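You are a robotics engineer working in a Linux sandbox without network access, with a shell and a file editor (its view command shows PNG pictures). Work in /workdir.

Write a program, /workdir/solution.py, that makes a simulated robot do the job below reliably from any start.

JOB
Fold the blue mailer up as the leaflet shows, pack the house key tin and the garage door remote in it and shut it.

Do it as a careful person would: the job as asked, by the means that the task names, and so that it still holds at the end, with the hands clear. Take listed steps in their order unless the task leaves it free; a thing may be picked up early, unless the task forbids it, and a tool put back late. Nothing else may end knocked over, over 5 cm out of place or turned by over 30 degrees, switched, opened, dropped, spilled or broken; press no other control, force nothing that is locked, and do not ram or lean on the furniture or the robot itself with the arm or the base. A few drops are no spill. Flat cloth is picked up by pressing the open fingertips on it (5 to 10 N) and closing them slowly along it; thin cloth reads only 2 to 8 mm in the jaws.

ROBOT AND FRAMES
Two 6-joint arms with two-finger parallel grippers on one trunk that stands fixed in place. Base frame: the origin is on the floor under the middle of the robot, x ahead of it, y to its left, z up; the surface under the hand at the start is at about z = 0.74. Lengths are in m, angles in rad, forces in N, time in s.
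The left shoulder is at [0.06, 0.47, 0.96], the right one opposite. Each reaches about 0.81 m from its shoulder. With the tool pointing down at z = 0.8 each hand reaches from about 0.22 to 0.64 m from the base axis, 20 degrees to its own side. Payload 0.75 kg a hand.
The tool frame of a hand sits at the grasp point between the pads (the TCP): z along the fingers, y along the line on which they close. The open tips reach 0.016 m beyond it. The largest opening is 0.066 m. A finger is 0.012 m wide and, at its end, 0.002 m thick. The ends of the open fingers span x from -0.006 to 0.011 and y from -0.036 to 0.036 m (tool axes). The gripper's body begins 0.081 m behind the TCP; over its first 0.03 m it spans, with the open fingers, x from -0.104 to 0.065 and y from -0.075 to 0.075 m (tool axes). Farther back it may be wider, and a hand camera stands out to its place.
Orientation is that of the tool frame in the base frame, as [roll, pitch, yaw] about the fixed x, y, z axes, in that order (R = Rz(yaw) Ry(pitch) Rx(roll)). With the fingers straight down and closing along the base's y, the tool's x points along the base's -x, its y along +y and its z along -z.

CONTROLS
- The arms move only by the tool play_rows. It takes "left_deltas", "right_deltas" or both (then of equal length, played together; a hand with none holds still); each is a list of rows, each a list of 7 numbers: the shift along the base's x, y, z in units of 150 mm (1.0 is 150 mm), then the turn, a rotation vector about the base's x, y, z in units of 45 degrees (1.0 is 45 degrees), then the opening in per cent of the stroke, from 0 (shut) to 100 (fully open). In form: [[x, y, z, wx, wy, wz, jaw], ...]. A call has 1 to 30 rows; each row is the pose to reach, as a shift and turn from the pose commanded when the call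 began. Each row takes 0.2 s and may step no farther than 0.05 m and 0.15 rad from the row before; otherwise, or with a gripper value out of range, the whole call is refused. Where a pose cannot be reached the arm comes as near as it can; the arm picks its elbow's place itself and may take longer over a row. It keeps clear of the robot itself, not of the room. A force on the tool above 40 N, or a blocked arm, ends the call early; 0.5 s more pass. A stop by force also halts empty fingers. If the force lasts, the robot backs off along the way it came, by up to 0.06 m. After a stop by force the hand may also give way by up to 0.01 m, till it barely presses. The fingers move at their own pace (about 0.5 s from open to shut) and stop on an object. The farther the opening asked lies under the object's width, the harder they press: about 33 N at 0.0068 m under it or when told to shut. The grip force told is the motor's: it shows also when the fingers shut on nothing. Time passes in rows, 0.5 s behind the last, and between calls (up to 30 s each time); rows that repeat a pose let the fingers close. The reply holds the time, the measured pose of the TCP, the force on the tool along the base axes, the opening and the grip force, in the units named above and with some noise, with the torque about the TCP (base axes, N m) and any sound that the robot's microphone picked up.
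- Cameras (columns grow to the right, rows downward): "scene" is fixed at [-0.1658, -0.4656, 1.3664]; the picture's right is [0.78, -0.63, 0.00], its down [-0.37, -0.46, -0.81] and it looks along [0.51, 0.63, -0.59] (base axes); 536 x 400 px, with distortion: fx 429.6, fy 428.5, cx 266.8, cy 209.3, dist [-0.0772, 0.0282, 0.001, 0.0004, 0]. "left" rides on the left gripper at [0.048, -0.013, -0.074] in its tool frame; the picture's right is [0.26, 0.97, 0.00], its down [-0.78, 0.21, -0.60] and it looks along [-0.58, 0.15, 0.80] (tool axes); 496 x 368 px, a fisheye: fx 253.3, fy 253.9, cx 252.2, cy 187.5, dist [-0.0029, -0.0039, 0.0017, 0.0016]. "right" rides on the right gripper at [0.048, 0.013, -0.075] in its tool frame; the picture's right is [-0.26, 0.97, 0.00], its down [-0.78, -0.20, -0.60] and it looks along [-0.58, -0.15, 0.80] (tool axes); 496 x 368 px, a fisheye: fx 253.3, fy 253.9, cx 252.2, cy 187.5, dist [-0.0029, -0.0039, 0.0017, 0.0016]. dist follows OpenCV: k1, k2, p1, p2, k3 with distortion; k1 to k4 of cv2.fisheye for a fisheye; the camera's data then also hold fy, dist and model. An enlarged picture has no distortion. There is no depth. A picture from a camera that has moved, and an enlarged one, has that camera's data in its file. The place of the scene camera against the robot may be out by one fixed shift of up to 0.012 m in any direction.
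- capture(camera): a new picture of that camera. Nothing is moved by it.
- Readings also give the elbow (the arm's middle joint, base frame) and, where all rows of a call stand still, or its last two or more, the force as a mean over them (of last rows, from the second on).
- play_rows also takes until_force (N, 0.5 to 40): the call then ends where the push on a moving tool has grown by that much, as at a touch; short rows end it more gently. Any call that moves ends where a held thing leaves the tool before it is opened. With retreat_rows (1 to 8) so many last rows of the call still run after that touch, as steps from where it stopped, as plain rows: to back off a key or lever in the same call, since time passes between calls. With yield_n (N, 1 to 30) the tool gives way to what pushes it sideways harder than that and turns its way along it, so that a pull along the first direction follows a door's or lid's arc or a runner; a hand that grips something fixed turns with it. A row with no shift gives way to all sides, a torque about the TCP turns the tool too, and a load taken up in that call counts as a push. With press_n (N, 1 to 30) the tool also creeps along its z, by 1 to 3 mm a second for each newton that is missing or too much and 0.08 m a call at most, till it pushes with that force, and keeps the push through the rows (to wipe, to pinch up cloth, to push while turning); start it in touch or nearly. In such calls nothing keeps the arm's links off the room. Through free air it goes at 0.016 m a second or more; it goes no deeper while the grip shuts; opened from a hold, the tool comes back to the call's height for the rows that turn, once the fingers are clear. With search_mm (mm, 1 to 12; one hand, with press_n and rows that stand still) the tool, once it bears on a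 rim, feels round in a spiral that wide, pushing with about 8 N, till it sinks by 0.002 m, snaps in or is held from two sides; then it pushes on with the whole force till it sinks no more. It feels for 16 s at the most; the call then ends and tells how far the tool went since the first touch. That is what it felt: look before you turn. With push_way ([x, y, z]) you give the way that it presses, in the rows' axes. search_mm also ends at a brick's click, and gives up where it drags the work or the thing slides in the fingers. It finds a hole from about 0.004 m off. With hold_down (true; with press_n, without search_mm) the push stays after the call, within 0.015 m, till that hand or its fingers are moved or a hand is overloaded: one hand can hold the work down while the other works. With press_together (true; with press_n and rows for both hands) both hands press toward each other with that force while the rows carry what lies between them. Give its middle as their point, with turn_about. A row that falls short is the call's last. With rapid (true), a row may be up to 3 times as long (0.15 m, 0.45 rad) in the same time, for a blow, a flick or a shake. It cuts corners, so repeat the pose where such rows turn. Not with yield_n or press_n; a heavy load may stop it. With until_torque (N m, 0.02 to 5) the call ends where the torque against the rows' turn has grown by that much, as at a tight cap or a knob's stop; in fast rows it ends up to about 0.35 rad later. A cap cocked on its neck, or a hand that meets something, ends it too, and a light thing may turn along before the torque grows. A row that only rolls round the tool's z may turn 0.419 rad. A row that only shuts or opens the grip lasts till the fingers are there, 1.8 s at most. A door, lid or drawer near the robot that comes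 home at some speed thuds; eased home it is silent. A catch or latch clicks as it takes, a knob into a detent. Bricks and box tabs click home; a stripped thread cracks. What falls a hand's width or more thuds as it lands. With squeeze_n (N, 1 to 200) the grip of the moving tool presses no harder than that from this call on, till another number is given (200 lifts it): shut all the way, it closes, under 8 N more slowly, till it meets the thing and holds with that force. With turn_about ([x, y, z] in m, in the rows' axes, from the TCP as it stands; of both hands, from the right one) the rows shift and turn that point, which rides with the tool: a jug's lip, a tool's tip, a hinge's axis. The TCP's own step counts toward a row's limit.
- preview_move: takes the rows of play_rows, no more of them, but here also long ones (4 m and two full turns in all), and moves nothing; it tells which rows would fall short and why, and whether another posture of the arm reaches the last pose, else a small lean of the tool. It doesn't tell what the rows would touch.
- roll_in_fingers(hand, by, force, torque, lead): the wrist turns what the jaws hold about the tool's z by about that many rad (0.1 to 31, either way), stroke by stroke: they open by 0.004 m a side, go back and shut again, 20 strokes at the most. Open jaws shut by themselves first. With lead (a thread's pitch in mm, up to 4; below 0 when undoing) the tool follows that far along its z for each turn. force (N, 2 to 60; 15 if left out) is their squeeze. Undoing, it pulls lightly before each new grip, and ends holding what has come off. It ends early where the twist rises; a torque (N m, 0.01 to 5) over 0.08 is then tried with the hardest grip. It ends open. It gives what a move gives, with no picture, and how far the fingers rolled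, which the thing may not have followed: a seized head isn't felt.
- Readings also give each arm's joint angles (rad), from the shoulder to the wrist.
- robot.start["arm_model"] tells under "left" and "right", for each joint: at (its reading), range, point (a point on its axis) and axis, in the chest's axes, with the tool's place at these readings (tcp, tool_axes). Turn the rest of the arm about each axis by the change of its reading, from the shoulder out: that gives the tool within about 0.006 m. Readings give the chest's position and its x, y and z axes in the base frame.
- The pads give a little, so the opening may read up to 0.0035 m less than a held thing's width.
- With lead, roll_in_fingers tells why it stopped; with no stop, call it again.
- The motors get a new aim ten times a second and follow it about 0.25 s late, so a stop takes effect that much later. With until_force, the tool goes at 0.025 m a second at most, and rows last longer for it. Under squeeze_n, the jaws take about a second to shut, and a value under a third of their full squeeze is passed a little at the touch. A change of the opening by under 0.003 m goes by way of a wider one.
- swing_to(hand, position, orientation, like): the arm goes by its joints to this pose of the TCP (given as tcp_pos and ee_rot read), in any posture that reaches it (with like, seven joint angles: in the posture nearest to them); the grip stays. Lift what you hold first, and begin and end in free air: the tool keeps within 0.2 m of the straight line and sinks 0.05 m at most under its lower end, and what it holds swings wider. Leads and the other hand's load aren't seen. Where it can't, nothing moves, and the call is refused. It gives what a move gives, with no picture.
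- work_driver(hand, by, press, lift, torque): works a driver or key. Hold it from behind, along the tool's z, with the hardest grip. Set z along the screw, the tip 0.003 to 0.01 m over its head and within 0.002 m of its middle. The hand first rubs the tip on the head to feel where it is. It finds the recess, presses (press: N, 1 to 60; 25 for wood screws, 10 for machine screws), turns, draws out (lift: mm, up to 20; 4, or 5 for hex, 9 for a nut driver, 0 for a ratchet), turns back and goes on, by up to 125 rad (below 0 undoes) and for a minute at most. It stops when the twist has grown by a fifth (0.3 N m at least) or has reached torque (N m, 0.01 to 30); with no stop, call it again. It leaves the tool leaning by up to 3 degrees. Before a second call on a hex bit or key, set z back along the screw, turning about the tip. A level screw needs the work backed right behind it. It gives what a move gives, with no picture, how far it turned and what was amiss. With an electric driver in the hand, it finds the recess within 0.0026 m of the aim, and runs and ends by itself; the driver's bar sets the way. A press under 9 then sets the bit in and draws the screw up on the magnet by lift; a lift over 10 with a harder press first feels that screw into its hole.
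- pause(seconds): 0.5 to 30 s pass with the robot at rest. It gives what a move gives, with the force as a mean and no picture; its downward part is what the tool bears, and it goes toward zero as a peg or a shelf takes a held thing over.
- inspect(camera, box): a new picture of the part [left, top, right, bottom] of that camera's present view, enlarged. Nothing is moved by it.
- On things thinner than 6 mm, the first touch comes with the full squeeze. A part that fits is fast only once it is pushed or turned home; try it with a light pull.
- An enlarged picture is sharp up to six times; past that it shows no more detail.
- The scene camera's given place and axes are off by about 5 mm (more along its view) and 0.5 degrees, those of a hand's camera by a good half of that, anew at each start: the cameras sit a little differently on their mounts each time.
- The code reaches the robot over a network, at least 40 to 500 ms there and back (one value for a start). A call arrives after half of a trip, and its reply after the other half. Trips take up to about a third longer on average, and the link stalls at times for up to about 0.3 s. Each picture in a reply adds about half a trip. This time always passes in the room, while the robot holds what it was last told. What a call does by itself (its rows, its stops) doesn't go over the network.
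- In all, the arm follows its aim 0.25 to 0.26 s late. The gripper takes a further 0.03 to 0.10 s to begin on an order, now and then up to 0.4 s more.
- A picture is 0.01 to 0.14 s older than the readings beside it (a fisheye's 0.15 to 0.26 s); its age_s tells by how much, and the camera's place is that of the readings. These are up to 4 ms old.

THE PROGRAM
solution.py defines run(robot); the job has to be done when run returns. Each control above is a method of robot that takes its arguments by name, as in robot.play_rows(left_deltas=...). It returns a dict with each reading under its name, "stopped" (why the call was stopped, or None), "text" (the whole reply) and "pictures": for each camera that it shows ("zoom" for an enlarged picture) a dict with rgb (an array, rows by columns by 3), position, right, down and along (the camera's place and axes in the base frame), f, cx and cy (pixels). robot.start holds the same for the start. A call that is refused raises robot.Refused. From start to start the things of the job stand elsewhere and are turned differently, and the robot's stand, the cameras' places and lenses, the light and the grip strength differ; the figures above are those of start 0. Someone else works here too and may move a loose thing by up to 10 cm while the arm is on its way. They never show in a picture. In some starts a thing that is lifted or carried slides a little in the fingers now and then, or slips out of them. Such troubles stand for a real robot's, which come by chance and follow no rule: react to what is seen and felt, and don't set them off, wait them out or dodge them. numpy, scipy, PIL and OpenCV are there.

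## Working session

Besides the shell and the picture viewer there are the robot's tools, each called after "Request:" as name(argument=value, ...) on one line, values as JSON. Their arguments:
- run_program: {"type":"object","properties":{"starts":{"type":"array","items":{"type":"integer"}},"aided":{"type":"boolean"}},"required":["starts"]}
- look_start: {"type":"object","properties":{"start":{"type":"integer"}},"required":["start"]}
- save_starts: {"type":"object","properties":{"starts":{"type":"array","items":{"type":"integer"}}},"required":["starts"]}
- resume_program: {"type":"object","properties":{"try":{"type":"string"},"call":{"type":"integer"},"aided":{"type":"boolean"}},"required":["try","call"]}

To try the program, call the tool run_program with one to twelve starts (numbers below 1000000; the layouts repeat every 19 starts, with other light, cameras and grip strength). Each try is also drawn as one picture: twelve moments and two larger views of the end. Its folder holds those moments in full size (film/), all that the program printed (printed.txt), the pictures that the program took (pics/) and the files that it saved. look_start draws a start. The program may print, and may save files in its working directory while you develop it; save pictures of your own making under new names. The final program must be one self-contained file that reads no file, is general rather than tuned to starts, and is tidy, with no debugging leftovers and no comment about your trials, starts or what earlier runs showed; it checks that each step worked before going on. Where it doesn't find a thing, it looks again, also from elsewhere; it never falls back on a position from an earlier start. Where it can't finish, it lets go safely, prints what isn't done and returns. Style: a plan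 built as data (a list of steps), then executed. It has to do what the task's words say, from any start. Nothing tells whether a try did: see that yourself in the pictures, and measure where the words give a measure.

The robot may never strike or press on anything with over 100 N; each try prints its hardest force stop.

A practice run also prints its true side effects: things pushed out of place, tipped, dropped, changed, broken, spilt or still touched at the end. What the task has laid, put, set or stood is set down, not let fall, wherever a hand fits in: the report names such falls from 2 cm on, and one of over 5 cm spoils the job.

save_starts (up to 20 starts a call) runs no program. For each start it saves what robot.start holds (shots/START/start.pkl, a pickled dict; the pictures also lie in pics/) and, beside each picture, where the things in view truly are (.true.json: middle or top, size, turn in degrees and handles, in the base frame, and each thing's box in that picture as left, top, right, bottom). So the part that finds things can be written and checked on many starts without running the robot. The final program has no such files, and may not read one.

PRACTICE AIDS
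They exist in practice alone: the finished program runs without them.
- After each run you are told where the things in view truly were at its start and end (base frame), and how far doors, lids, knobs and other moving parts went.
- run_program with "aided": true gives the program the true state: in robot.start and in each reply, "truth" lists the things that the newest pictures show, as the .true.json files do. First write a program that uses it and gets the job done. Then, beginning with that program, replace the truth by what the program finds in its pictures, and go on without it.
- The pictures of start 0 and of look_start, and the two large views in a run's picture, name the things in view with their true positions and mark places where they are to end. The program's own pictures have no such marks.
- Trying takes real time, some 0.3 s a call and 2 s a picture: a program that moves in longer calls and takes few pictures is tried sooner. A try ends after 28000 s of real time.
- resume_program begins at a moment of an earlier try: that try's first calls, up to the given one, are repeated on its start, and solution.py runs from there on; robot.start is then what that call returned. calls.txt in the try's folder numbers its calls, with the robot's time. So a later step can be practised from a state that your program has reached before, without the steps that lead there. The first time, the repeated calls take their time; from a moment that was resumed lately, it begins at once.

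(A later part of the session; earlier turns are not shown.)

```bash
cd /workdir && sed -n 420,739p src/d_job.py
```

```text
        else:
            raise Trouble("the %s does not stay in sight" % name)
        self.move(hand, (spot + UP * 5,), step=10)
        self.jaws(hand, 0, wait=4)
        require(-5 < self.arms[hand].gap - width < 3, "the %s is not between the fingers" % name)
        self.load = name, middle[:2], face
        self.rise([hand], 135)

    def in_hand(self, name):
        """The middle of the held thing's underside, in the tool's axes from the fingertips."""
        hand = FETCHER[name]
        self.pause(0.5)
        require(self.arms[hand].gap > SIZES[name][1] - 5, "the %s has slipped out" % name)
        view, (tip, R) = self.picture(hand), self.arms[hand].tip()
        score, p, axes = max((fit_thing(view, name, tip + R @ vec(x, 0, -9), R @ spin((1, 0, 0), 180) @ rz(yaw),
                                        (6, 2, 4), (2, 8, 2)) for yaw in (0, 180) for x in (-16, -8, 0, 8, 16)),
                             key=lambda match: match[0])
        return (p - axes[:, 2] * THICK - tip) @ R * (1, 0, 1) if score > 0.7 else vec(0, 0, 5)

    def clear_away(self, name, spot):
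        """Moves a thing to `spot` if the blank lies near it or will come near it."""
        middle, _ = self.search(name)
        places = [self.frame, FLAT_PLACE, BACK_PLACE, *SIDE_PLACE.values()]
        rims = [place.world(self.frame.carried((p, np.eye(3)), FLAT_PLACE, k)[0] if k else p)
                for place in places for k in ((0, 0.3, 0.6) if place is self.frame else (0,)) for p in RIM[::6]]
        if np.linalg.norm((np.array(rims) - middle)[:, :2], axis=1).min() > 65:
            return
        self.pick(name)
        self.put_down(name, spot, 180 - 10 * SIDE[FETCHER[name]])

    def put_down(self, name, spot, face):
        hand, self.load = FETCHER[name], None
        self.swing({hand: [(vec(*spot, 130), tool(face), 0)]}, WORLD)
        p = self.frame.local(vec(*spot, self.in_hand(name)[2]))
        self.move(hand, (p + UP * 25,), free=True)
        self.move(hand, (p,), step=8)
        self.jaws(hand, WIDE)
        self.rise([hand], 150)

    def settle(self):
        """Has the mailer stand free at the place for packing and shutting."""
        self.let_go()
        self.look_round(folds={"front": (86, 1), "lid": (self.state["lid"], 6)})
        if not self.frame.near(LID_PLACE, 22, 8):
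            self.hold("right", LID_PLACE)
            self.let_go()
            self.look_round()

    def lies_inside(self, name, floor):
        """Whether the thing is seen on the pile in the tray, clear of where the flap and the wings will go."""
        for hand in (FETCHER[name], OTHER[FETCHER[name]]):
            if found := self.see_thing(hand, name, self.frame.world((0, 0, floor + THICK)), 40):
                half = abs(rz(found[1] - self.frame.yaw)[:2, :2]) @ SIZES[name] / 2
                u, v, _ = self.frame.local(found[0])
                self.pile = np.clip((u, v), (-2, -10), (6, 10))
                return u - half[0] > -38 and abs(v) + half[1] < 57

    def pack(self, name, floor):
        """Sets the thing down crosswise in the middle of the tray, on what lies there up to the height `floor`."""
        hand = FETCHER[name]
        self.settle()
        if self.lies_inside(name, floor):
            return
        self.aside(OTHER[hand])
        self.pick(name)
        R = tool(90 * SIDE[hand])
        self.swing({hand: [(vec(0, 20 * SIDE[hand], 120), R, 0)]})
        offset, frame = R @ self.in_hand(name), self.frame
        self.look()
        if self.frame.near(frame, 6, 4):
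            self.believe(dict(x=frame.origin[0], y=frame.origin[1], yaw=frame.yaw))
        at = lambda z: (vec(*self.pile, z) - offset, R)
        self.move(hand, at(70), free=True)
        self.move(hand, at(70), free=True)
        require(self.arms[hand].gap > SIZES[name][1] - 5, "the %s has slipped out" % name)
        self.move(hand, at(np.clip(17 + offset[2], floor + 3, floor + 7)), step=8)   # lower, the fingers splay the walls
        self.load = None
        self.jaws(hand, self.arms[hand].gap + 4, wait=4)
        self.move(hand, (self.planned(hand) + UP * 25,), step=6)
        self.move(hand, at(110), step=12, free=True)
        self.look_round()
        require(self.lies_inside(name, floor), "the %s does not lie in the mailer" % name)

    def slope(self):
        return self.state["back"] + self.state["lid"]

    def see_lid(self, slope, spread, target, **others):
        """A look with the right hand, the lid expected at `slope`."""
        folds = {name.replace("_", " "): angle for name, angle in others.items()}
        self.look(["right"], target, {"lid": (slope - self.state["back"], spread), **folds}, ["right"])

    def find_lid(self):
        """Measures the lid, its wings and its flap after they have been let go and have sprung back."""
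        self.see_lid(self.slope() - 28, 25, (20, 0, 70), flap=(min(self.state["flap"], 50), 15),
                     **{side + "_wing": (min(self.state[side + " wing"], 103), 12) for side in HANDS})

    def raise_lid(self):
        """The left hand takes the lid by its left wing and stands it up."""
        self.settle()
        self.look_round(target=(80, 0, 60), folds={"back": (85, 4), "lid": (self.slope() - 85, 8)})
        first = self.state["left wing"]
        wing = lambda back, slope, angle: folded("left wing", edge_grip(157, 100, -90, -1),
                                                 {"back": back, "lid": slope - back, "left wing": angle})
        back, slope = self.state["back"], self.slope()
        p, R = wing(back, slope, first)[0], wing(back, slope, 28)[1]
        self.swing({"left": [(*backed((p, R), 60), 50)]})
        self.move("left", backed((p, R), 40), free=True)
        self.move("left", (p,), step=10)
        self.move("left", (*wing(back, slope, 20), 0), step=4)
        self.pinch("left", "left wing")
        self.move("left", *[wing(back, angle, 20) for angle in np.linspace(slope, 82, 6)[1:]], step=8, turn=4)
        self.see_lid(82, 8, (46, -30, 90), left_wing=(20, 4))

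    def wing_sweep(self, hand, angle, gap=None):
        """One finger is behind the lid, the other sweeps the wing round."""
        s, height = SIDE[hand], 32 * np.sin(np.radians(angle))
        gap = gap or height + 8
        p = vec(163, s * (72 + 32 * np.cos(np.radians(angle))), CARD / 2 + height - gap / 2)
        return *folded("lid", (p, edge_grip(0, 0, -(90 + WING_SKEW[hand]) * s, -s)[1]), self.state), gap

    def turn_wing(self, hand):
        """Pinches the wing's end and turns it far enough for a finger to get behind it."""
        s, name = SIDE[hand], hand + " wing"
        end = lambda angle: folded(name, edge_grip(162, 102 * s, -153 * s, -s), {**self.state, name: angle})
        first = self.state[name]
        self.swing({hand: [(*backed(end(first), 60), 30)]})
        self.move(hand, backed(end(first), 35), free=True)
        self.move(hand, end(first), step=10)
        self.pinch(hand, name)
        self.move(hand, *map(end, np.linspace(first, 120, 9)[1:]), step=8, turn=6)
        self.move(hand, *map(end, (100, 80, 60)), step=12, turn=8)
        self.jaws(hand, 30)
        self.move(hand, backed(end(60), 45), free=True)
        self.state[name] = 60

    def clamp_wing(self, hand):
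        """Clamps the wing flat on the lid, so that it will spring back to just over a right angle; this holds the lid."""
        s, name = SIDE[hand], hand + " wing"
        p, R, _ = self.wing_sweep(hand, self.state[name] - 15, 44)
        if hand == "left" and not self.arms[hand].flipped:
            self.swing({hand: [(*FLIP_POSE, 44)]})
            self.flip(hand, FLIP_POSE[0], R)
        self.swing({hand: [(p + vec(0, 30 * s, 0) - R[:, 2] * 30, R, 44)]})
        self.move(hand, (p + vec(0, 15 * s, 0),), free=True)
        self.move(hand, *[self.wing_sweep(hand, angle, 44 if angle < 100 else None)
                          for angle in np.linspace(self.state[name] - 15, 150, 8)], step=6)
        self.move(hand, (on_panel("lid", 168, 47 * s, self.state, CARD), R, 0), step=4, wait=3)
        self.state[name] = 172
        require(3.5 < self.arms[hand].gap < 9, "the %s is not clamped on the lid" % name)
        self.move(hand, (on_panel("lid", 162, 47 * s, self.state, CARD),), step=4)

    def fold_wings(self):
        if self.slope() > 70:
            self.find_lid()
            if self.state["left wing"] > 40 and self.state["right wing"] > 82:
                return
        self.raise_lid()
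        if self.state["right wing"] < 40:
            self.turn_wing("right")
        self.clamp_wing("right")
        self.jaws("left", 30)
        self.move("left", backed(self.pose("left"), 45), free=True)
        self.state["left wing"] = 10
        self.turn_wing("left")
        self.clamp_wing("left")
        self.lid_held = True
        way = [self.wing_sweep("right", angle) for angle in (150, 130, 110, 90, 70)]
        self.move("right", *way, (way[-1][0] + vec(0, -25, 25),), step=10, free=True)
        self.see_lid(self.slope(), 5, (46, -30, 90), back=(self.state["back"], 5), right_wing=(101, 15))
        require(self.state["right wing"] > 82, "the right wing has not stayed in")

    def lid_way(self):
        """The way of the left hand that holds the lid: its pose for a slope, bearing `down` on the box."""
        (p, R), back = unfolded("lid", self.planned_pose("left"), self.state), self.state["back"]
        return lambda slope, down=0: folded("lid", (p + UP * down, spin((1, 0, 0), -down) @ R),
                                            {"back": back, "lid": slope - back})

    def flap_is_in(self, slope, flap, viewpoint):
        """Unless it is behind the front wall, the flap stands out of the mailer's outline."""
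        self.state["back"] = 90
        self.swing({"right": [(*viewpoint, WIDE)]})
        wrong = self.look(cameras=["right"], folds={"lid": (slope - 90, 8), "flap": (flap, 2)},
                          instead={"lid": (55, 20), "flap": (45, 20)})
        return wrong < 0.1 and self.slope() > 146 and self.state["flap"] > 84

    def bring_lid_over(self, back, lift):
        holding = self.lid_way()
        self.move("left", *[holding(slope, -lift) for slope in np.linspace(self.slope(), 134, 6)[1:]], step=8, turn=4)
        self.look(cameras=["right"], folds={"back": (back, 1), "lid": (134 - back, 6),
                                            "flap": (min(self.state["flap"], 55), 3 + 3 * lift)})

    def push_flap_in(self):
        """The right hand folds the flap as far as the wings let it, and keeps it there while the lid comes down."""
        holding, back, first, start = self.lid_way(), self.state["back"], self.slope(), self.state["flap"]

        def on_flap(slope, flap, radius, off=0):
            p = on_panel("flap", 194.4 + radius, 32, {"back": back, "lid": slope - back, "flap": flap}, -off - 7)
            return p, tool(180, (0, np.interp(flap, (0, 110), (0, 22))), (90, 12))

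        p, R = on_flap(first, start, 40, 14)
        self.swing({"right": [(p + UP * 30, R, 0)]})
        self.move("right", (p,), free=True)
        lead = self.steer("right", "left", [on_flap(first + 1, flap, np.interp(flap, (40, 134), (40, 32)))
                                            for flap in (10, 32, 54, 76, 96, 115, 134) if flap > start], step=6)
        self.together([{"left": holding(slope, down), "right": (p + lead, R)}
                       for slope, flap, radius, down in ((143, 133, 31, 1), (150, 130, 27, 2), (158, 125, 22, 4))
                       for p, R in [on_flap(slope, flap, radius)]], step=4, turn=2)
        p = on_flap(158, 100, 20)[0]
        self.move("right", (p,), (p + vec(-15, -10, 65),), step=10, free=True)

    def tuck(self):
        """The left hand brings the lid over, and the right steers the flap in behind the front wall."""
        if not self.lid_held:
            self.find_lid()
            self.clamp_wing("left")
            self.lid_held = True
        for back, lift in ((max(self.state["back"], 87), 0), (90, 4), (90, 4)):
            self.bring_lid_over(back, lift)
            self.push_flap_in()
            if self.flap_is_in(158, 103, HIGH_VIEW) and front_edge_shows(self.seen["right"], self.frame):
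                return
        raise Trouble("the flap has not gone in")

    def is_shut(self):
        return self.flap_is_in(176, 90, LOW_VIEW) and self.slope() > 176

    def shut(self):
        """The right hand takes the lid over from the left and presses it home."""
        if not self.lid_held and not self.flap_is_in(170, 95, LOW_VIEW):
            self.tuck()
        R, on_lid = tool(180, (90, 12)), lambda off: on_panel("lid", 176, -8, self.state, -off)
        self.swing({"right": [(on_lid(0) + UP * 45, R, 0)]})
        self.move("right", (on_lid(0) + UP * 15,), free=True)
        self.press(["right"], 4, rows=10, hold_down=True)
        if self.lid_held:
            self.lid_held = False
            (p, R), up = self.pose("left"), on_lid(1) - on_lid(0)
            self.move("left", (p + up * 3, R, 16), wait=2)
            self.move("left", (p + up * 3 - R[:, 2] * 60,), (p + up * 50 - R[:, 2] * 100,), step=8, free=True)
            self.state["left wing"] = 103
        self.press(["right"], 9, rows=22, hold_down=True)
        self.pause(5)
        self.rise(["right"], 70)
        require(self.is_shut(), "the lid does not stay shut")

    def square_up(self):
        """With one finger pressed on the lid, the other draws in the front wall, which the flap has splayed."""
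        if self.slope() <= 176:
            self.shut()
        R = tool(-90, (0, 20))
        spread = lambda z, jaw: (between(vec(-6, -25, z), R, heading(180), jaw), R, jaw)
        self.swing({"right": [spread(120, WIDE)]})
        self.move("right", spread(95, WIDE), free=True)
        self.move("right", spread(65, WIDE), step=8)
        self.press(["right"], 6)
        z = (self.at("right") - spread(0, WIDE)[0])[2]
        self.move("right", *[spread(z, jaw) for jaw in (58, 52, 46, 40, 34)], step=5, wait=4, press_n=6, push_way=DOWN)
        self.move("right", spread(z, 56), spread(z + 60, 56), step=8, free=True)
        self.pause(10)
        require(self.is_shut(), "the lid has come open again")

    def park(self):
        for hand, s in SIDE.items():
            with suppress(Trouble, self.robot.Refused):
                self.move(hand, (self.planned(hand) + vec(0, 50 * s, 50),), free=True)

    def withdraw(self):
        """Puts back what is carried, opens both hands and takes them clear."""
        self.lid_held = False
        with suppress(Trouble, self.robot.Refused):
            if self.load:
                self.rise([FETCHER[self.load[0]]], max(0, 130 - self.at(FETCHER[self.load[0]])[2]))
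                self.put_down(*self.load)
        with suppress(Trouble, self.robot.Refused):
            self.let_go()
        for hand, arm in self.arms.items():
            with suppress(Trouble, self.robot.Refused):
                if self.at(hand)[2] < 150:
                    self.jaws(hand, min(WIDE, arm.gap + 20))
                    self.move(hand, backed(self.pose(hand), 60), free=True)
                    self.rise([hand], 50)


# ---------------------------------------------------------------- the plan

PLAN = [
    ("find the blank", Job.survey),
    ("clear the tin out of the way", Job.clear_away, TIN, (420, 420)),
    ("clear the remote out of the way", Job.clear_away, REMOTE, (380, -305)),
    ("fold the front wall up", Job.fold_front),
    ("fold the back wall up", Job.fold_back),
    ("fold the left back ear in", Job.fold_ear, "left", "back"),
    ("fold the left front ear in", Job.fold_ear, "left", "front"),
    ("fold the right back ear in", Job.fold_ear, "right", "back"),
    ("fold the right front ear in", Job.fold_ear, "right", "front"),
    ("fold the right side", Job.fold_side, "right"),
    ("fold the left side", Job.fold_side, "left"),
    ("pack the tin", Job.pack, TIN, CARD),
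    ("pack the remote", Job.pack, REMOTE, CARD + THICK),
    ("fold the wings in", Job.fold_wings),
    ("tuck the flap in", Job.tuck),
    ("shut the lid", Job.shut),
    ("square the front wall", Job.square_up),
]


def run(robot):
    job = Job(robot)
    for index, (title, step, *arguments) in enumerate(PLAN):
        for _ in range(TRIES):
            try:
                step(job, *arguments)
                break
            except (Trouble, ValueError, robot.Refused) as trouble:
                print("Could not %s: %s" % (title, trouble))
                job.withdraw()
        else:
            print("Not done:", "; ".join(entry[0] for entry in PLAN[index:]))
            break
    job.park()
```

```bash
cd /workdir && cat src/b_arm.py
```

```text
# ---------------------------------------------------------------- the arms

JOINTS = [0, 1, 3, 4, 5, 6]
PLAY = np.radians([0.27, 1.1, 0.5, 0.4, 0.35, 0.3])   # how far friction keeps each joint behind its aim
TIP = 16.0
WIDE = 66.0
DOWN = [0, 0, -1]


def camera_pose(picture):
    axes = np.array([picture[key] for key in ("right", "down", "along")]).T
    return np.array(picture["position"]) * 1000 - TABLE, Rotation.from_matrix(axes).as_matrix()


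class Arm:
    """One arm: q is read, `plan` is where it should be, `aim` is what it was told, `bias` the encoders' error."""

    def __init__(self, name, start):
        model, chest = start["arm_model"][name], np.array(start["chest position"])
        self.name = name
        self.rest = np.array(model["at"])[JOINTS]
        self.limits = np.array(model["range"])[JOINTS]
        self.points = (np.array(model["point"])[JOINTS] + chest) * 1000 - TABLE
        self.axes = np.array([a / np.linalg.norm(a) for a in np.array(model["axis"])[JOINTS]])
        self.tcp = (np.array(model["tcp"]) + chest) * 1000 - TABLE
        self.tool = Rotation.from_matrix(np.array(model["tool_axes"]).T).as_matrix()
        self.bias, self.mount = np.zeros(6), np.zeros(6)
        self.flipped = False
        self.read(start)
        (p, R), (eye, axes) = self.pose, camera_pose(start["pictures"][name])
        self.seat = R.T @ (eye - p), R.T @ axes
        self.plan, self.aim, self.jaw = self.q.copy(), self.q.copy(), min(WIDE, self.gap)

    def read(self, reply):
        get = lambda key: np.array(reply[self.name + "_" + key])
        self.pose = get("tcp_pos") * 1000 - TABLE, Rotation.from_euler("xyz", get("ee_rot")).as_matrix()
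        self.q = self.inverse(*self.pose, get("joint angles")[JOINTS])
        self.gap, self.force, self.grip = get("finger_gap") * 1000, get("ft_force"), get("finger_force")

    def chain(self, q):
        R, t, axes, points = np.eye(3), np.zeros(3), [], []
        for axis, point, turn in zip(self.axes, self.points, q - self.rest):
            axes.append(R @ axis)
            points.append(R @ point + t)
            E = rodrigues(axis * turn)
            t, R = t + R @ (point - E @ point), R @ E
        return R @ self.tcp + t, R @ self.tool, np.array(axes), np.array(points)

    def forward(self, q):
        return self.chain(q)[:2]

    def inverse(self, p, R, seed):
        q = np.array(seed, float)
        for _ in range(60):
            at, turn, axes, points = self.chain(q)
            J = np.r_[np.cross(axes, at - points).T / 1000, axes.T]
            error = np.r_[(p - at) / 1000, rotvec(R @ turn.T)]
            step = np.linalg.solve(J.T @ J + 1e-5 * np.eye(6), J.T @ error)
            q += step / max(1, abs(step).max() / 0.3)
            if abs(step).max() < 1e-5:
                break
        return q

    def tip(self, q=None):
        """The true place of the middle between the fingertips, and the tool's true axes."""
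        p, R = self.forward((self.q if q is None else q) + self.bias)
        return p + R[:, 2] * TIP, R

    def solve(self, p, R, seed=None):
        """Joint readings for a tip pose: near `seed`, or else in the usual posture."""
        if seed is not None:
            q = self.inverse(p - R[:, 2] * TIP, R, seed + self.bias)
        else:
            way = p - R[:, 2] * 200 - self.points[0]
            waist = np.arctan2(way[1], way[0]) * self.axes[0, 2]
            q = self.inverse(p - R[:, 2] * TIP, R, vec(waist, 0.6, 1.3, 0, 0.9, 0))
            if (q[4] < 0) != self.flipped:
                q[3:] = q[3] + np.pi, -q[4], q[5] + np.pi
            q = (q + np.pi) % (2 * np.pi) - np.pi
        q = q - self.bias
        if np.linalg.norm(self.tip(q)[0] - p) > 0.5 or (q < self.limits[:, 0] + 0.02).any() \
                or (q > self.limits[:, 1] - 0.02).any():
            raise Trouble("the %s hand cannot reach %s (joints %s)" % (self.name, p.round(), np.degrees(q).round()))
        return q

    def reaches(self, p, R):
        with suppress(Trouble):
            return self.solve(p, R)[2] > 0.1

    def row(self, origin, aim):
        p, R = self.forward(aim)
        row = [*(p - origin[0]) / 150, *rotvec(R @ origin[1].T) / (np.pi / 4), min(100, self.jaw / WIDE * 100)]
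        return [float(x) for x in row]

    def halt(self):
        self.plan, self.aim = self.q.copy(), self.q.copy()

    def line(self, frame, waypoints, step, turn, start=None):
        """Rows (joints, opening) along straight lines through (tip, axes, opening); None keeps a value."""
        (q, jaw), rows = start or (self.plan, self.jaw), []
        p, R = self.tip(q)
        for waypoint in waypoints:
            to, axes, opening = (*waypoint, None, None)[:3]
            p1 = p if to is None else frame.world(to)
            R1 = R if axes is None else frame.R @ axes
            jaw1 = jaw if opening is None else opening
            w = rotvec(R1 @ R.T)
            n = max(1, int(np.ceil(max(np.linalg.norm(p1 - p) / step, np.degrees(np.linalg.norm(w)) / turn))))
            for k in np.arange(1, n + 1) / n:
                q = self.solve(p + (p1 - p) * k, rodrigues(w * k) @ R, q)
                rows.append((q, jaw + (jaw1 - jaw) * k))
            p, R, jaw = p1, R1, jaw1
        return rows

    def swing(self, start, p, R, jaw):
        """Rows that go by the joints from `start` to a tip pose."""
        goal = self.solve(p, R)
        for n in range(1, 200):
            path = [start + (goal - start) * k / n for k in range(n + 1)]
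            poses = [self.forward(q) for q in path]
            if all(np.linalg.norm(b[0] - a[0]) < 32 and np.linalg.norm(rotvec(b[1] @ a[1].T)) < 0.11
                   for a, b in zip(poses, poses[1:])):
                return [(q, jaw) for q in path[1:]]


class Hands:
    """Moves both arms, leading each joint by its play."""

    def __init__(self, robot):
        self.robot = robot
        self.arms = {hand: Arm(hand, robot.start) for hand in HANDS}
        self.frame = WORLD
        self.clicked = False

    def take(self, reply):
        self.clicked |= "click" in reply["text"]
        for arm in self.arms.values():
            arm.read(reply)
        return reply

    def play(self, paths, wait=0, free=False, lead=6, **options):
        """Plays rows for one or both arms. After a `free` move the arms are taken to be where they were planned."""
        count = max(len(rows) for rows in paths.values()) + wait
        first = 0
        while first < count:
            deltas = {}
            for hand, rows in paths.items():
                arm = self.arms[hand]
                origin = arm.forward(arm.aim)
                deltas[hand + "_deltas"] = []
                for k in range(first, min(count, first + 24)):
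                    q, arm.jaw = rows[min(k, len(rows) - 1)]
                    shift = np.clip((q - arm.plan) * lead, -0.7 * PLAY, 0.7 * PLAY)
                    arm.aim = q + np.clip(arm.aim - arm.plan + shift, -PLAY, PLAY)
                    arm.plan = q
                    deltas[hand + "_deltas"].append(arm.row(origin, arm.aim))
            reply = self.take(self.robot.play_rows(**deltas, **options))
            if not reply["stopped"]:
                first += 24
                continue
            for hand in paths:
                self.arms[hand].halt()
            if "left the tool" not in reply["stopped"]:
                raise Trouble(reply["stopped"])
            off = lambda k: sum(abs(rows[min(k, len(rows) - 1)][0] - self.arms[hand].q).max() for hand, rows in paths.items())
            first = min(range(first + 1, first + 25), key=off)
        if free:
            for hand in paths:
                arm = self.arms[hand]
                arm.aim, arm.plan = arm.aim + arm.q - arm.plan, arm.q.copy()

    def go(self, ways, step=20, turn=5, **options):
        """ways: {hand: waypoints in the mailer's frame}"""
        self.play({hand: self.arms[hand].line(self.frame, w, step, turn) for hand, w in ways.items()}, **options)

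    def move(self, hand, *waypoints, **options):
        self.go({hand: waypoints}, **options)

    def steer(self, hand, holder, waypoints, **options):
        """Passes the waypoints against the card's spring: what the tip falls short of one is added to the next."""
        rest, lead = self.at(holder), np.zeros(3)
        for p, *others in waypoints:
            self.move(hand, (p + lead, *others), **options)
            lead = np.clip(lead + p + self.at(holder) - rest - self.at(hand), -14, 14)
        return lead

    def together(self, stops, step, turn):
        """Both hands pass each stop, {hand: waypoint}, at the same moment."""
        paths = {hand: [] for hand in stops[0]}
        for stop in stops:
            fine = {hand: self.arms[hand].line(self.frame, [w], step / 3, turn / 3, *paths[hand][-1:])
                    for hand, w in stop.items()}
            count = -(-max(len(rows) for rows in fine.values()) // 3)
            for hand, rows in fine.items():
                paths[hand] += [rows[-(-k * len(rows) // count) - 1] for k in range(1, count + 1)]
        self.play(paths)

    def swing(self, poses, frame=None, **options):
        """poses: {hand: tip poses (tip, axes, opening) in free air, taken in turn}"""
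        frame = frame or self.frame
        paths = {}
        for hand, stops in poses.items():
            arm, rows = self.arms[hand], []
            for p, R, jaw in stops:
                rows += arm.swing(rows[-1][0] if rows else arm.plan, frame.world(p), frame.R @ R, jaw)
            paths[hand] = rows
        self.play(paths, free=True, **options)

    def take_up_play(self, hand, way, count):
        """Slowly leads the joints for a move along `way`, without moving yet."""
        arm = self.arms[hand]
        p, R = arm.tip(arm.plan)
        lead = np.clip(arm.aim - arm.plan + 6 * (arm.solve(p + self.frame.R @ way, R, arm.plan) - arm.plan), -PLAY, PLAY)
        aims = np.linspace(arm.aim, arm.plan + lead, count + 1)[1:]
        origin = arm.forward(arm.aim)
        reply = self.take(self.robot.play_rows(**{hand + "_deltas": [arm.row(origin, aim) for aim in aims]}))
        arm.aim = aims[-1]
        if reply["stopped"]:
            arm.halt()
            raise Trouble(reply["stopped"])

    def press(self, hands, force, rows=7, **options):
        self.go({hand: [(None,)] for hand in hands}, wait=rows, press_n=force, push_way=DOWN, free=True, **options)

    def jaws(self, hand, opening, wait=2):
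        self.move(hand, (None, None, opening), wait=wait)

    def flip(self, hand, p, R):
        """Takes the wrist over to its other posture, ending at a tip pose in free air."""
        arm = self.arms[hand]
        arm.flipped = not arm.flipped
        goal = arm.solve(self.frame.world(p), self.frame.R @ R)
        at, axes = arm.forward(goal)
        self.take(self.robot.swing_to(hand=hand, position=((at + TABLE) / 1000).tolist(),
                                      orientation=Rotation.from_matrix(axes).as_euler("xyz").tolist(),
                                      like=np.insert(goal, 2, 0).tolist()))
        arm.aim, arm.plan = goal, arm.q.copy()

    def at(self, hand):
        return self.frame.local(self.arms[hand].tip()[0])

    def planned_pose(self, hand):
        p, R = self.arms[hand].tip(self.arms[hand].plan)
        return self.frame.local(p), self.frame.R.T @ R

    def planned(self, hand):
        return self.planned_pose(hand)[0]

    def pose(self, hand):
        return self.at(hand), self.frame.R.T @ self.arms[hand].tip()[1]

    def lag(self, hand):
        """How far something holds the tip off its planned place."""
        return self.at(hand) - self.planned(hand)

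    def pause(self, seconds):
        self.take(self.robot.pause(seconds=seconds))
```

```bash
cd /workdir && cat src/a_geom.py; cat dev/over.py
```

```text
from contextlib import suppress

import cv2
import numpy as np
from scipy.ndimage import map_coordinates
from scipy.spatial.transform import Rotation

# Lengths are in mm and angles in degrees, except for joint angles (rad).
# World: the robot's base frame with z = 0 on the table.
# Mailer frame: origin under the middle of its base, u toward the lid, v to the left.
TABLE = np.array([0.0, 0.0, 740.0])
HANDS = ("left", "right")
SIDE = {"left": 1, "right": -1}
OTHER = {"left": "right", "right": "left"}
UP = np.array([0.0, 0.0, 1.0])


class Trouble(Exception):
    """A step did not work."""


# ---------------------------------------------------------------- geometry

def vec(*x):
    return np.array(x, float)


def heading(az):
    return vec(np.cos(np.radians(az)), np.sin(np.radians(az)), 0)


def rodrigues(w):
    return cv2.Rodrigues(np.asarray(w, float))[0]


def rotvec(R):
    return Rotation.from_matrix(R).as_rotvec()


def spin(axis, angle):
    return rodrigues(np.asarray(axis, float) * np.radians(angle))


def rz(angle):
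    return spin((0, 0, 1), angle)


def wrap(angle):
    return (angle + 180) % 360 - 180


def tool(face, *leans):
    """Fingers down, hand camera on the side `face`; each (azimuth, angle) leans the tips that way."""
    R = rz(face) @ np.diag([1.0, -1.0, -1.0])
    for az, angle in leans:
        R = spin(heading(az - 90), angle) @ R
    return R


def between(tip, R, way, gap):
    """Where the middle between the fingertips is when the finger that closes along `way` is at `tip`."""
    return np.asarray(tip, float) + R[:, 1] * np.sign(R[:, 1] @ way) * gap / 2


# ---------------------------------------------------------------- the mailer

def mirrored(half):
    return half + [(u, -v) for u, v in half[::-1] if v]


def build_panels():
    """name: (parent, a point on its crease, the azimuth in which it lies from there, outline on the flat blank)"""
    panels = {
        "base": (None, (0, 0), 0, mirrored([(-46.5, 83.2), (46.5, 83.2)])),
        "front": ("base", (-46.5, 0), 180, mirrored(
            [(-93, 0), (-94.5, 5.5), (-98.5, 9.5), (-104.3, 11), (-104.3, 80.8), (-46.5, 80.8)])),
        "back": ("base", (46.5, 0), 0, mirrored([(46.5, 80.8), (104.4, 80.8)])),
        "lid": ("back", (104.4, 0), 0, mirrored([(104.4, 72), (194.4, 72)])),
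        "flap": ("lid", (194.4, 0), 0, mirrored(
            [(194.4, 67.3), (223.7, 67.3), (232, 65.4), (239.6, 61), (244.3, 53.7), (246, 45.5)])),
    }
    ear = [(102.3, 80.8), (101, 97.5), (86.5, 122.2), (53.5, 122.2), (49.7, 118), (49.7, 80.8)]
    sides = {
        "front ear": ("front", 80.8, [(-u, v) for u, v in ear]),
        "back ear": ("back", 80.8, ear),
        "outer": ("base", 83.2, [(-48, 83.2), (-48, 141.5), (48, 141.5), (48, 83.2)]),
        "top": ("%s outer", 141.5, [(-44.2, 141.5), (-44, 148.2), (44, 148.2), (44.2, 141.5)]),
        "inner": ("%s top", 148.2, [(-44, 148.2), (-41, 204), (41, 204), (44, 148.2)]),
        "wing": ("lid", 72, [(107.3, 72), (108.3, 80.7), (111.3, 88), (117, 96.4), (125, 104.7), (134, 113),
                             (144.7, 120.8), (170, 120.8), (187.3, 72)]),
    }
    for side, s in (("left", 1), ("right", -1)):
        for name, (parent, crease, outline) in sides.items():
            panels[side + " " + name] = (parent.replace("%s", side), (0, s * crease), 90 * s,
                                         [(u, s * v) for u, v in outline])
    return panels


PANELS = build_panels()
CARD = 3.0


def panel_poses(folds):
    """For each panel the turn and shift that take it from the flat blank to its folded place."""
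    poses = {"base": (np.eye(3), np.zeros(3))}
    for name, (parent, point, az, _) in PANELS.items():
        if parent:
            R, t = poses[parent]
            E, pivot = spin(heading(az - 90), folds.get(name, 0.0)), vec(*point, CARD / 2)
            poses[name] = (R @ E, t + R @ (pivot - E @ pivot))
    return poses


def tilt_of(state):
    return rodrigues(np.radians([state.get("roll", 0), state.get("pitch", 0), 0]))


def on_panel(name, u, v, folds, z=0.0):
    """Where a point of the flat blank is when it is folded."""
    R, t = panel_poses(folds)[name]
    return R @ vec(u, v, z) + t


def edge_grip(u, v, az, side):
    """A tip pose that pinches the flat blank: fingers along the azimuth, the tool's y up (side 1) or down (-1)."""
    return vec(u, v, CARD / 2), np.c_[np.cross(UP * side, heading(az)), UP * side, heading(az)]


def folded(name, pose, folds):
    """Where a pose that rides on a panel of the flat blank is when it is folded."""
    R, t = panel_poses(folds)[name]
    return R @ pose[0] + t, R @ pose[1]


def unfolded(name, pose, folds):
    R, t = panel_poses(folds)[name]
    return R.T @ (pose[0] - t), R.T @ pose[1]


def swung(pose, pivot, axis, angle):
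    E = spin(axis, angle)
    return pivot + E @ (pose[0] - pivot), E @ pose[1]


def rolled(pose, angle, rim):
    """A pose that rides on the mailer when that is rolled about a line along u, `rim` from its middle."""
    return swung(pose, vec(0, -np.sign(angle) * rim, 0), (1, 0, 0), angle)


def backed(pose, distance):
    return pose[0] - pose[1][:, 2] * distance, pose[1]


def on_arc(name, radius, angle, along):
    """The point of a panel at `radius` from its crease and `along` it, when only that crease is folded."""
    _, point, az, _ = PANELS[name]
    out, a = heading(az), np.radians(angle)
    return vec(*point, CARD / 2) + np.abs(heading(az + 90)) * along + radius * (out * np.cos(a) + vec(0, 0, np.sin(a)))


class Frame:
    """A place and turn on the table."""

    def __init__(self, x=0.0, y=0.0, yaw=0.0):
        self.origin, self.yaw, self.R = vec(x, y, 0), float(yaw), rz(yaw)

    def world(self, p):
        return np.asarray(p, float) @ self.R.T + self.origin

    def local(self, p):
        return (np.asarray(p, float) - self.origin) @ self.R

    def near(self, other, distance, turn):
        return np.linalg.norm(self.origin - other.origin) < distance and abs(wrap(self.yaw - other.yaw)) < turn

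    def carried(self, pose, goal, share):
        """A pose in this frame after riding with it `share` of the way to `goal`."""
        on_way = Frame(*(self.origin + (goal.origin - self.origin) * share)[:2],
                       self.yaw + wrap(goal.yaw - self.yaw) * share)
        return self.local(on_way.world(pose[0])), self.R.T @ on_way.R @ pose[1]


WORLD = Frame()


def hooked(name, radius, angle, along, R, lap):
    """Where a fingertip is that reaches `lap` under the edge of a panel, whichever of the two touches the other."""
    edge = on_arc(name, radius, angle, along)
    inward = (on_arc(name, 0, angle, along) - edge) / radius
    outside = (on_arc(name, radius, angle - 1, along) - edge) / np.radians(radius)
    finger = R[:, 2] / np.hypot(R[:, 2] @ inward, R[:, 2] @ outside)
    return edge + outside * (CARD / 2 + lap * max(0, finger @ outside)) \
        + inward * lap * (finger @ inward if finger @ outside > 0 else 1)


# ---------------------------------------------------------------- development overlay
import re,pickle,json,sys,glob,copy,traceback
np.set_printoptions(precision=0,suppress=True,linewidth=200)
def tname(n): return n[12:].replace(' wall top',' top').replace(' wall','').replace('lid wing','wing').replace('tuck ','')
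def short(n): return ''.join(w[0] for w in n.split()).upper() if ' ' in n else n
def caller():
    f=sys._getframe(2)
    while f.f_code.co_name in ('look','look_round','play','go','move','swing','together','jaws','press','take','pause','rise','touch_down','steer','see_lid','flap_is_in'): f=f.f_back
    return f.f_code.co_name
class Spy:
    def __init__(s,r): s.r=r; s.n=0; s.start=r.start; s.Refused=r.Refused; s.truth={}; s.t=0
    def __getattr__(s,k):
        def call(**a):
            s.n+=1; s.last=k; r=getattr(s.r,k)(**a); s.t=r.get('t',s.t)
            for t in r.get('truth') or []: s.truth[t['name']]=t
            for w in ('click','thud','crack'):
                if w in r.get('text',''): LOG('   sound #%d %s'%(s.n,w))
            if r.get('stopped'): LOG('   stop #%d %s'%(s.n,r['stopped'][:110]))
            return r
        return call
class Stop(Exception): pass
def LOG(*a): print(*a,file=open('dev.txt','a'))
class Dev(Job):
    gauge=np.zeros(3); k=0; dry=False
    def take(s,r):
        Job.take(s,r)
        if not s.dry: open('log.txt','a').write(json.dumps(dict(n=s.robot.n,by=caller(),**{h:dict(at=list(s.at(h).round(1)),lag=list(s.lag(h).round(1)),F=list((s.frame.R.T@a.force).round()),gap=round(a.gap,1),q=list(np.degrees(a.q).round(1))) for h,a in s.arms.items()}),default=float)+'\n')
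        if not s.dry and caller() in EACH and s.robot.last=='play_rows': s.zoom(caller(),110)
        return r
    def true(s):
        T={tname(n):t['now'] for n,t in s.robot.truth.items() if 'now' in t and 'mailer' in n}; t=s.robot.truth.get('blue mailer')
        if t: T.update(x=t['centre'][0]*1000+s.gauge[0],y=t['centre'][1]*1000+s.gauge[1],yaw=wrap(t['yaw']+90)+s.gauge[2],tilt=t['tilt'])
        return T
    def picture(s,hand):
        v=Job.picture(s,hand); s.views=getattr(s,'views',[])[-3:]+[v]; return v
    def keep(s,tag,views,**more):
        s.k+=1; pickle.dump(dict(views=[(v.arm.name,v.q,v.lens) for v in views],cal={h:(a.bias,a.mount) for h,a in s.arms.items()},truth=s.true(),things=dict(s.robot.truth),**more),open('v%03d_%s.pkl'%(s.k,tag),'wb'))
    def look(s,movers=(),target=(0,0,30),folds=None,cameras=HANDS,tilted=False,instead=None):
        s.who=caller(); s.robot.truth={}
        if s.dry:
            s.seen=dict(left=0,right=0)
            s.state.update({n:a for n,(a,_) in (folds or {}).items()},z=12*tilted,roll=0,pitch=0)
            if movers: s.swing({h:[s.outlook(h,target)] for h in movers},WORLD)
            return 0
        return Job.look(s,movers,target,folds,cameras,tilted,instead)
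    def survey(s):
        if s.dry: s.aside(*HANDS); return s.believe(dict(zip(('x','y','yaw'),s.robot.r.place)))
        Job.survey(s); T=s.true()
        if 'x' in T: s.gauge=np.array([s.state[k]-T[k] for k in ('x','y','yaw')])
        LOG('gauge',s.gauge,*[np.degrees(a.bias) for a in s.arms.values()])
    def see_thing(s,hand,name,middle,reach):
        if s.dry and 20<reach<50: s.flipflop=getattr(s,'flipflop',0)+1; return (s.frame.world((2,0,19)),s.frame.yaw+90) if s.flipflop%3==0 else None
        if s.dry: return (vec(443,358,16),157) if name==TIN else (vec(381,-262,16),-5)
        s.robot.truth={}; r=Job.see_thing(s,hand,name,middle,reach); t=s.robot.truth.get(name); s.keep('thing',s.views[-1:],name=name,middle=middle,reach=reach)
        LOG('#%d v%d'%(s.robot.n,s.k),name[:5],r and (s.frame.local(r[0])[:2] if 20<reach<50 else r[0][:2]),r and t and ('err',r[0][:2]-np.array(t['centre'][:2])*1000-s.gauge[:2],round(wrap(np.degrees(0)+r[1]-t['yaw'])),'tilt',t['tilt'])); return r
    def in_hand(s,name):
        if s.dry: return vec(0,0,5)
        s.robot.truth={}; r=Job.in_hand(s,name); t=s.robot.truth.get(name); s.keep('held',s.views[-1:],name=name); tip,R=s.arms[FETCHER[name]].tip()
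        LOG('#%d v%d held'%(s.robot.n,s.k),r,t and ('true',(np.array(t['centre'])*1000-TABLE+s.gauge*(1,1,0)-tip)@R+(0,0,8),t['tilt'])); return r
    def zoom(s,tag,rad=150):
        if s.dry or not ZOOM: return
        c=s.robot.start['pictures']['scene']; P=(s.frame.world((20,0,50))+TABLE)/1000-c['position']; d=P@np.array([c['right'],c['down'],c['along']]).T
        uv=d[:2]/d[2]*c['f']+(c['cx'],c['cy']); k=c['f']*rad/1000/np.linalg.norm(P); s.robot.truth={}
        r=s.robot.inspect(camera='scene',box=[int(x) for x in (max(0,uv[0]-k*1.33),max(0,uv[1]-k),min(536,uv[0]+k*1.33),min(400,uv[1]+k))])
        cv2.imwrite('z%03d_%s.png'%(s.robot.n,tag),r['pictures']['zoom']['rgb'][...,::-1]); T=s.true()
        new={k:v for k,v in T.items() if k in PANELS and abs(v-getattr(s,'told',{}).get(k,0))>2.5}; s.told={**getattr(s,'told',{}),**new}
        if new or not tag in EACH: LOG('#%d TRUE %s'%(s.robot.n,tag),' '.join('%s=%.0f'%(short(k),v) for k,v in sorted(new.items())))
_fit=fit_mailer
def fit_mailer(views,expected,spreads):
    st=_fit(views,expected,spreads); s=JOB; T=s.true(); s.keep(s.who,views,expected=dict(expected),spreads=spreads,state=st)
    big=lambda k:k in T and abs(st[k]-T[k])>(3 if k in ('x','y') else 1.5 if k=='yaw' else 5)
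    LOG('#%d v%d %s m%.2f'%(s.robot.n,s.k,s.who,misfit(views,st)),' '.join('%s%.0f'%(short(k)+'=' if k not in ('x','y','yaw') else '',st[k])+('(%.0f)'%T[k] if big(k) else '') for k in spreads if spreads[k]>=5 or big(k) and abs(st[k]-T[k])>8))
    return st
_ear,_edge=ear_angle,front_edge_shows
def ear_angle(view,state,name):
    if JOB.dry: return state[name]
    a=_ear(view,state,name); LOG('   ear',a,'true %.0f'%JOB.true().get(name,0)); return a
def front_edge_shows(view,frame):
    if JOB.dry: return True
    a=_edge(view,frame); LOG('   edge shows',a); return a
import os
VAR=int((re.findall(r'start(\d+)',os.getcwd()) or [0])[-1])
ENDS=(4,5,7,8,9,10,13,14,15,16); ONCE=(); EACH=(); ZOOM=True; RESUME=None; STOP=99
_run=run
def wrapped(i,step):
    def f(job,*a):
        if not job.dry:
            job.pause(0.5); job.at_step=i
            pickle.dump((job.robot.n,job.robot.start,{k:v for k,v in job.__dict__.items() if k not in ('robot','arms','views','frame','seen')},{h:x.__dict__ for h,x in job.arms.items()}),open('s%02d.pkl'%i,'wb'))
            LOG('== %d %s #%d t%.0f'%(i,step.__name__,job.robot.n,job.robot.t))
        else: print('==',i,step.__name__)
        try: getattr(job,step.__name__)(*a)
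        except Exception as e:
            LOG('!!',repr(e)[:160],[(x.name,x.lineno) for x in traceback.extract_tb(e.__traceback__)][1:4]); job.zoom('fail%d'%i)
            if i in ONCE and not job.dry: job.withdraw(); raise Stop()
            raise
        if i in ENDS: job.zoom('end%d'%i)
    return f
def run(robot):
    global JOB,Job_,PLAN
    spy=Spy(robot); first=0; dry=type(robot).__name__=='Mock'
    if RESUME and not dry:
        first=RESUME[1]; spy.n,spy.start,d,arms=pickle.load(open(glob.glob('/workdir/runs/%s/s%02d.pkl'%RESUME)[0],'rb'))
    JOB=Dev(spy); JOB.dry=dry
    if dry: robot.dry=JOB; JOB.dry_setup=robot.setup(JOB,globals())
    elif RESUME:
        JOB.__dict__.update(d); JOB.believe({})
        for h,a in JOB.arms.items(): a.__dict__.update(arms[h])
    PLAN=[(t,wrapped(i,f),*a) for i,(t,f,*a) in enumerate(PLAN)][first:STOP]
    _run.__globals__['make_job']=lambda r:JOB
    src=_run.__code__.replace(co_names=tuple('make_job' if n=='Job' else n for n in _run.__code__.co_names))
    try: type(_run)(src,globals())(spy)
    except Stop: pass
    if not dry: print('t',spy.t)
```

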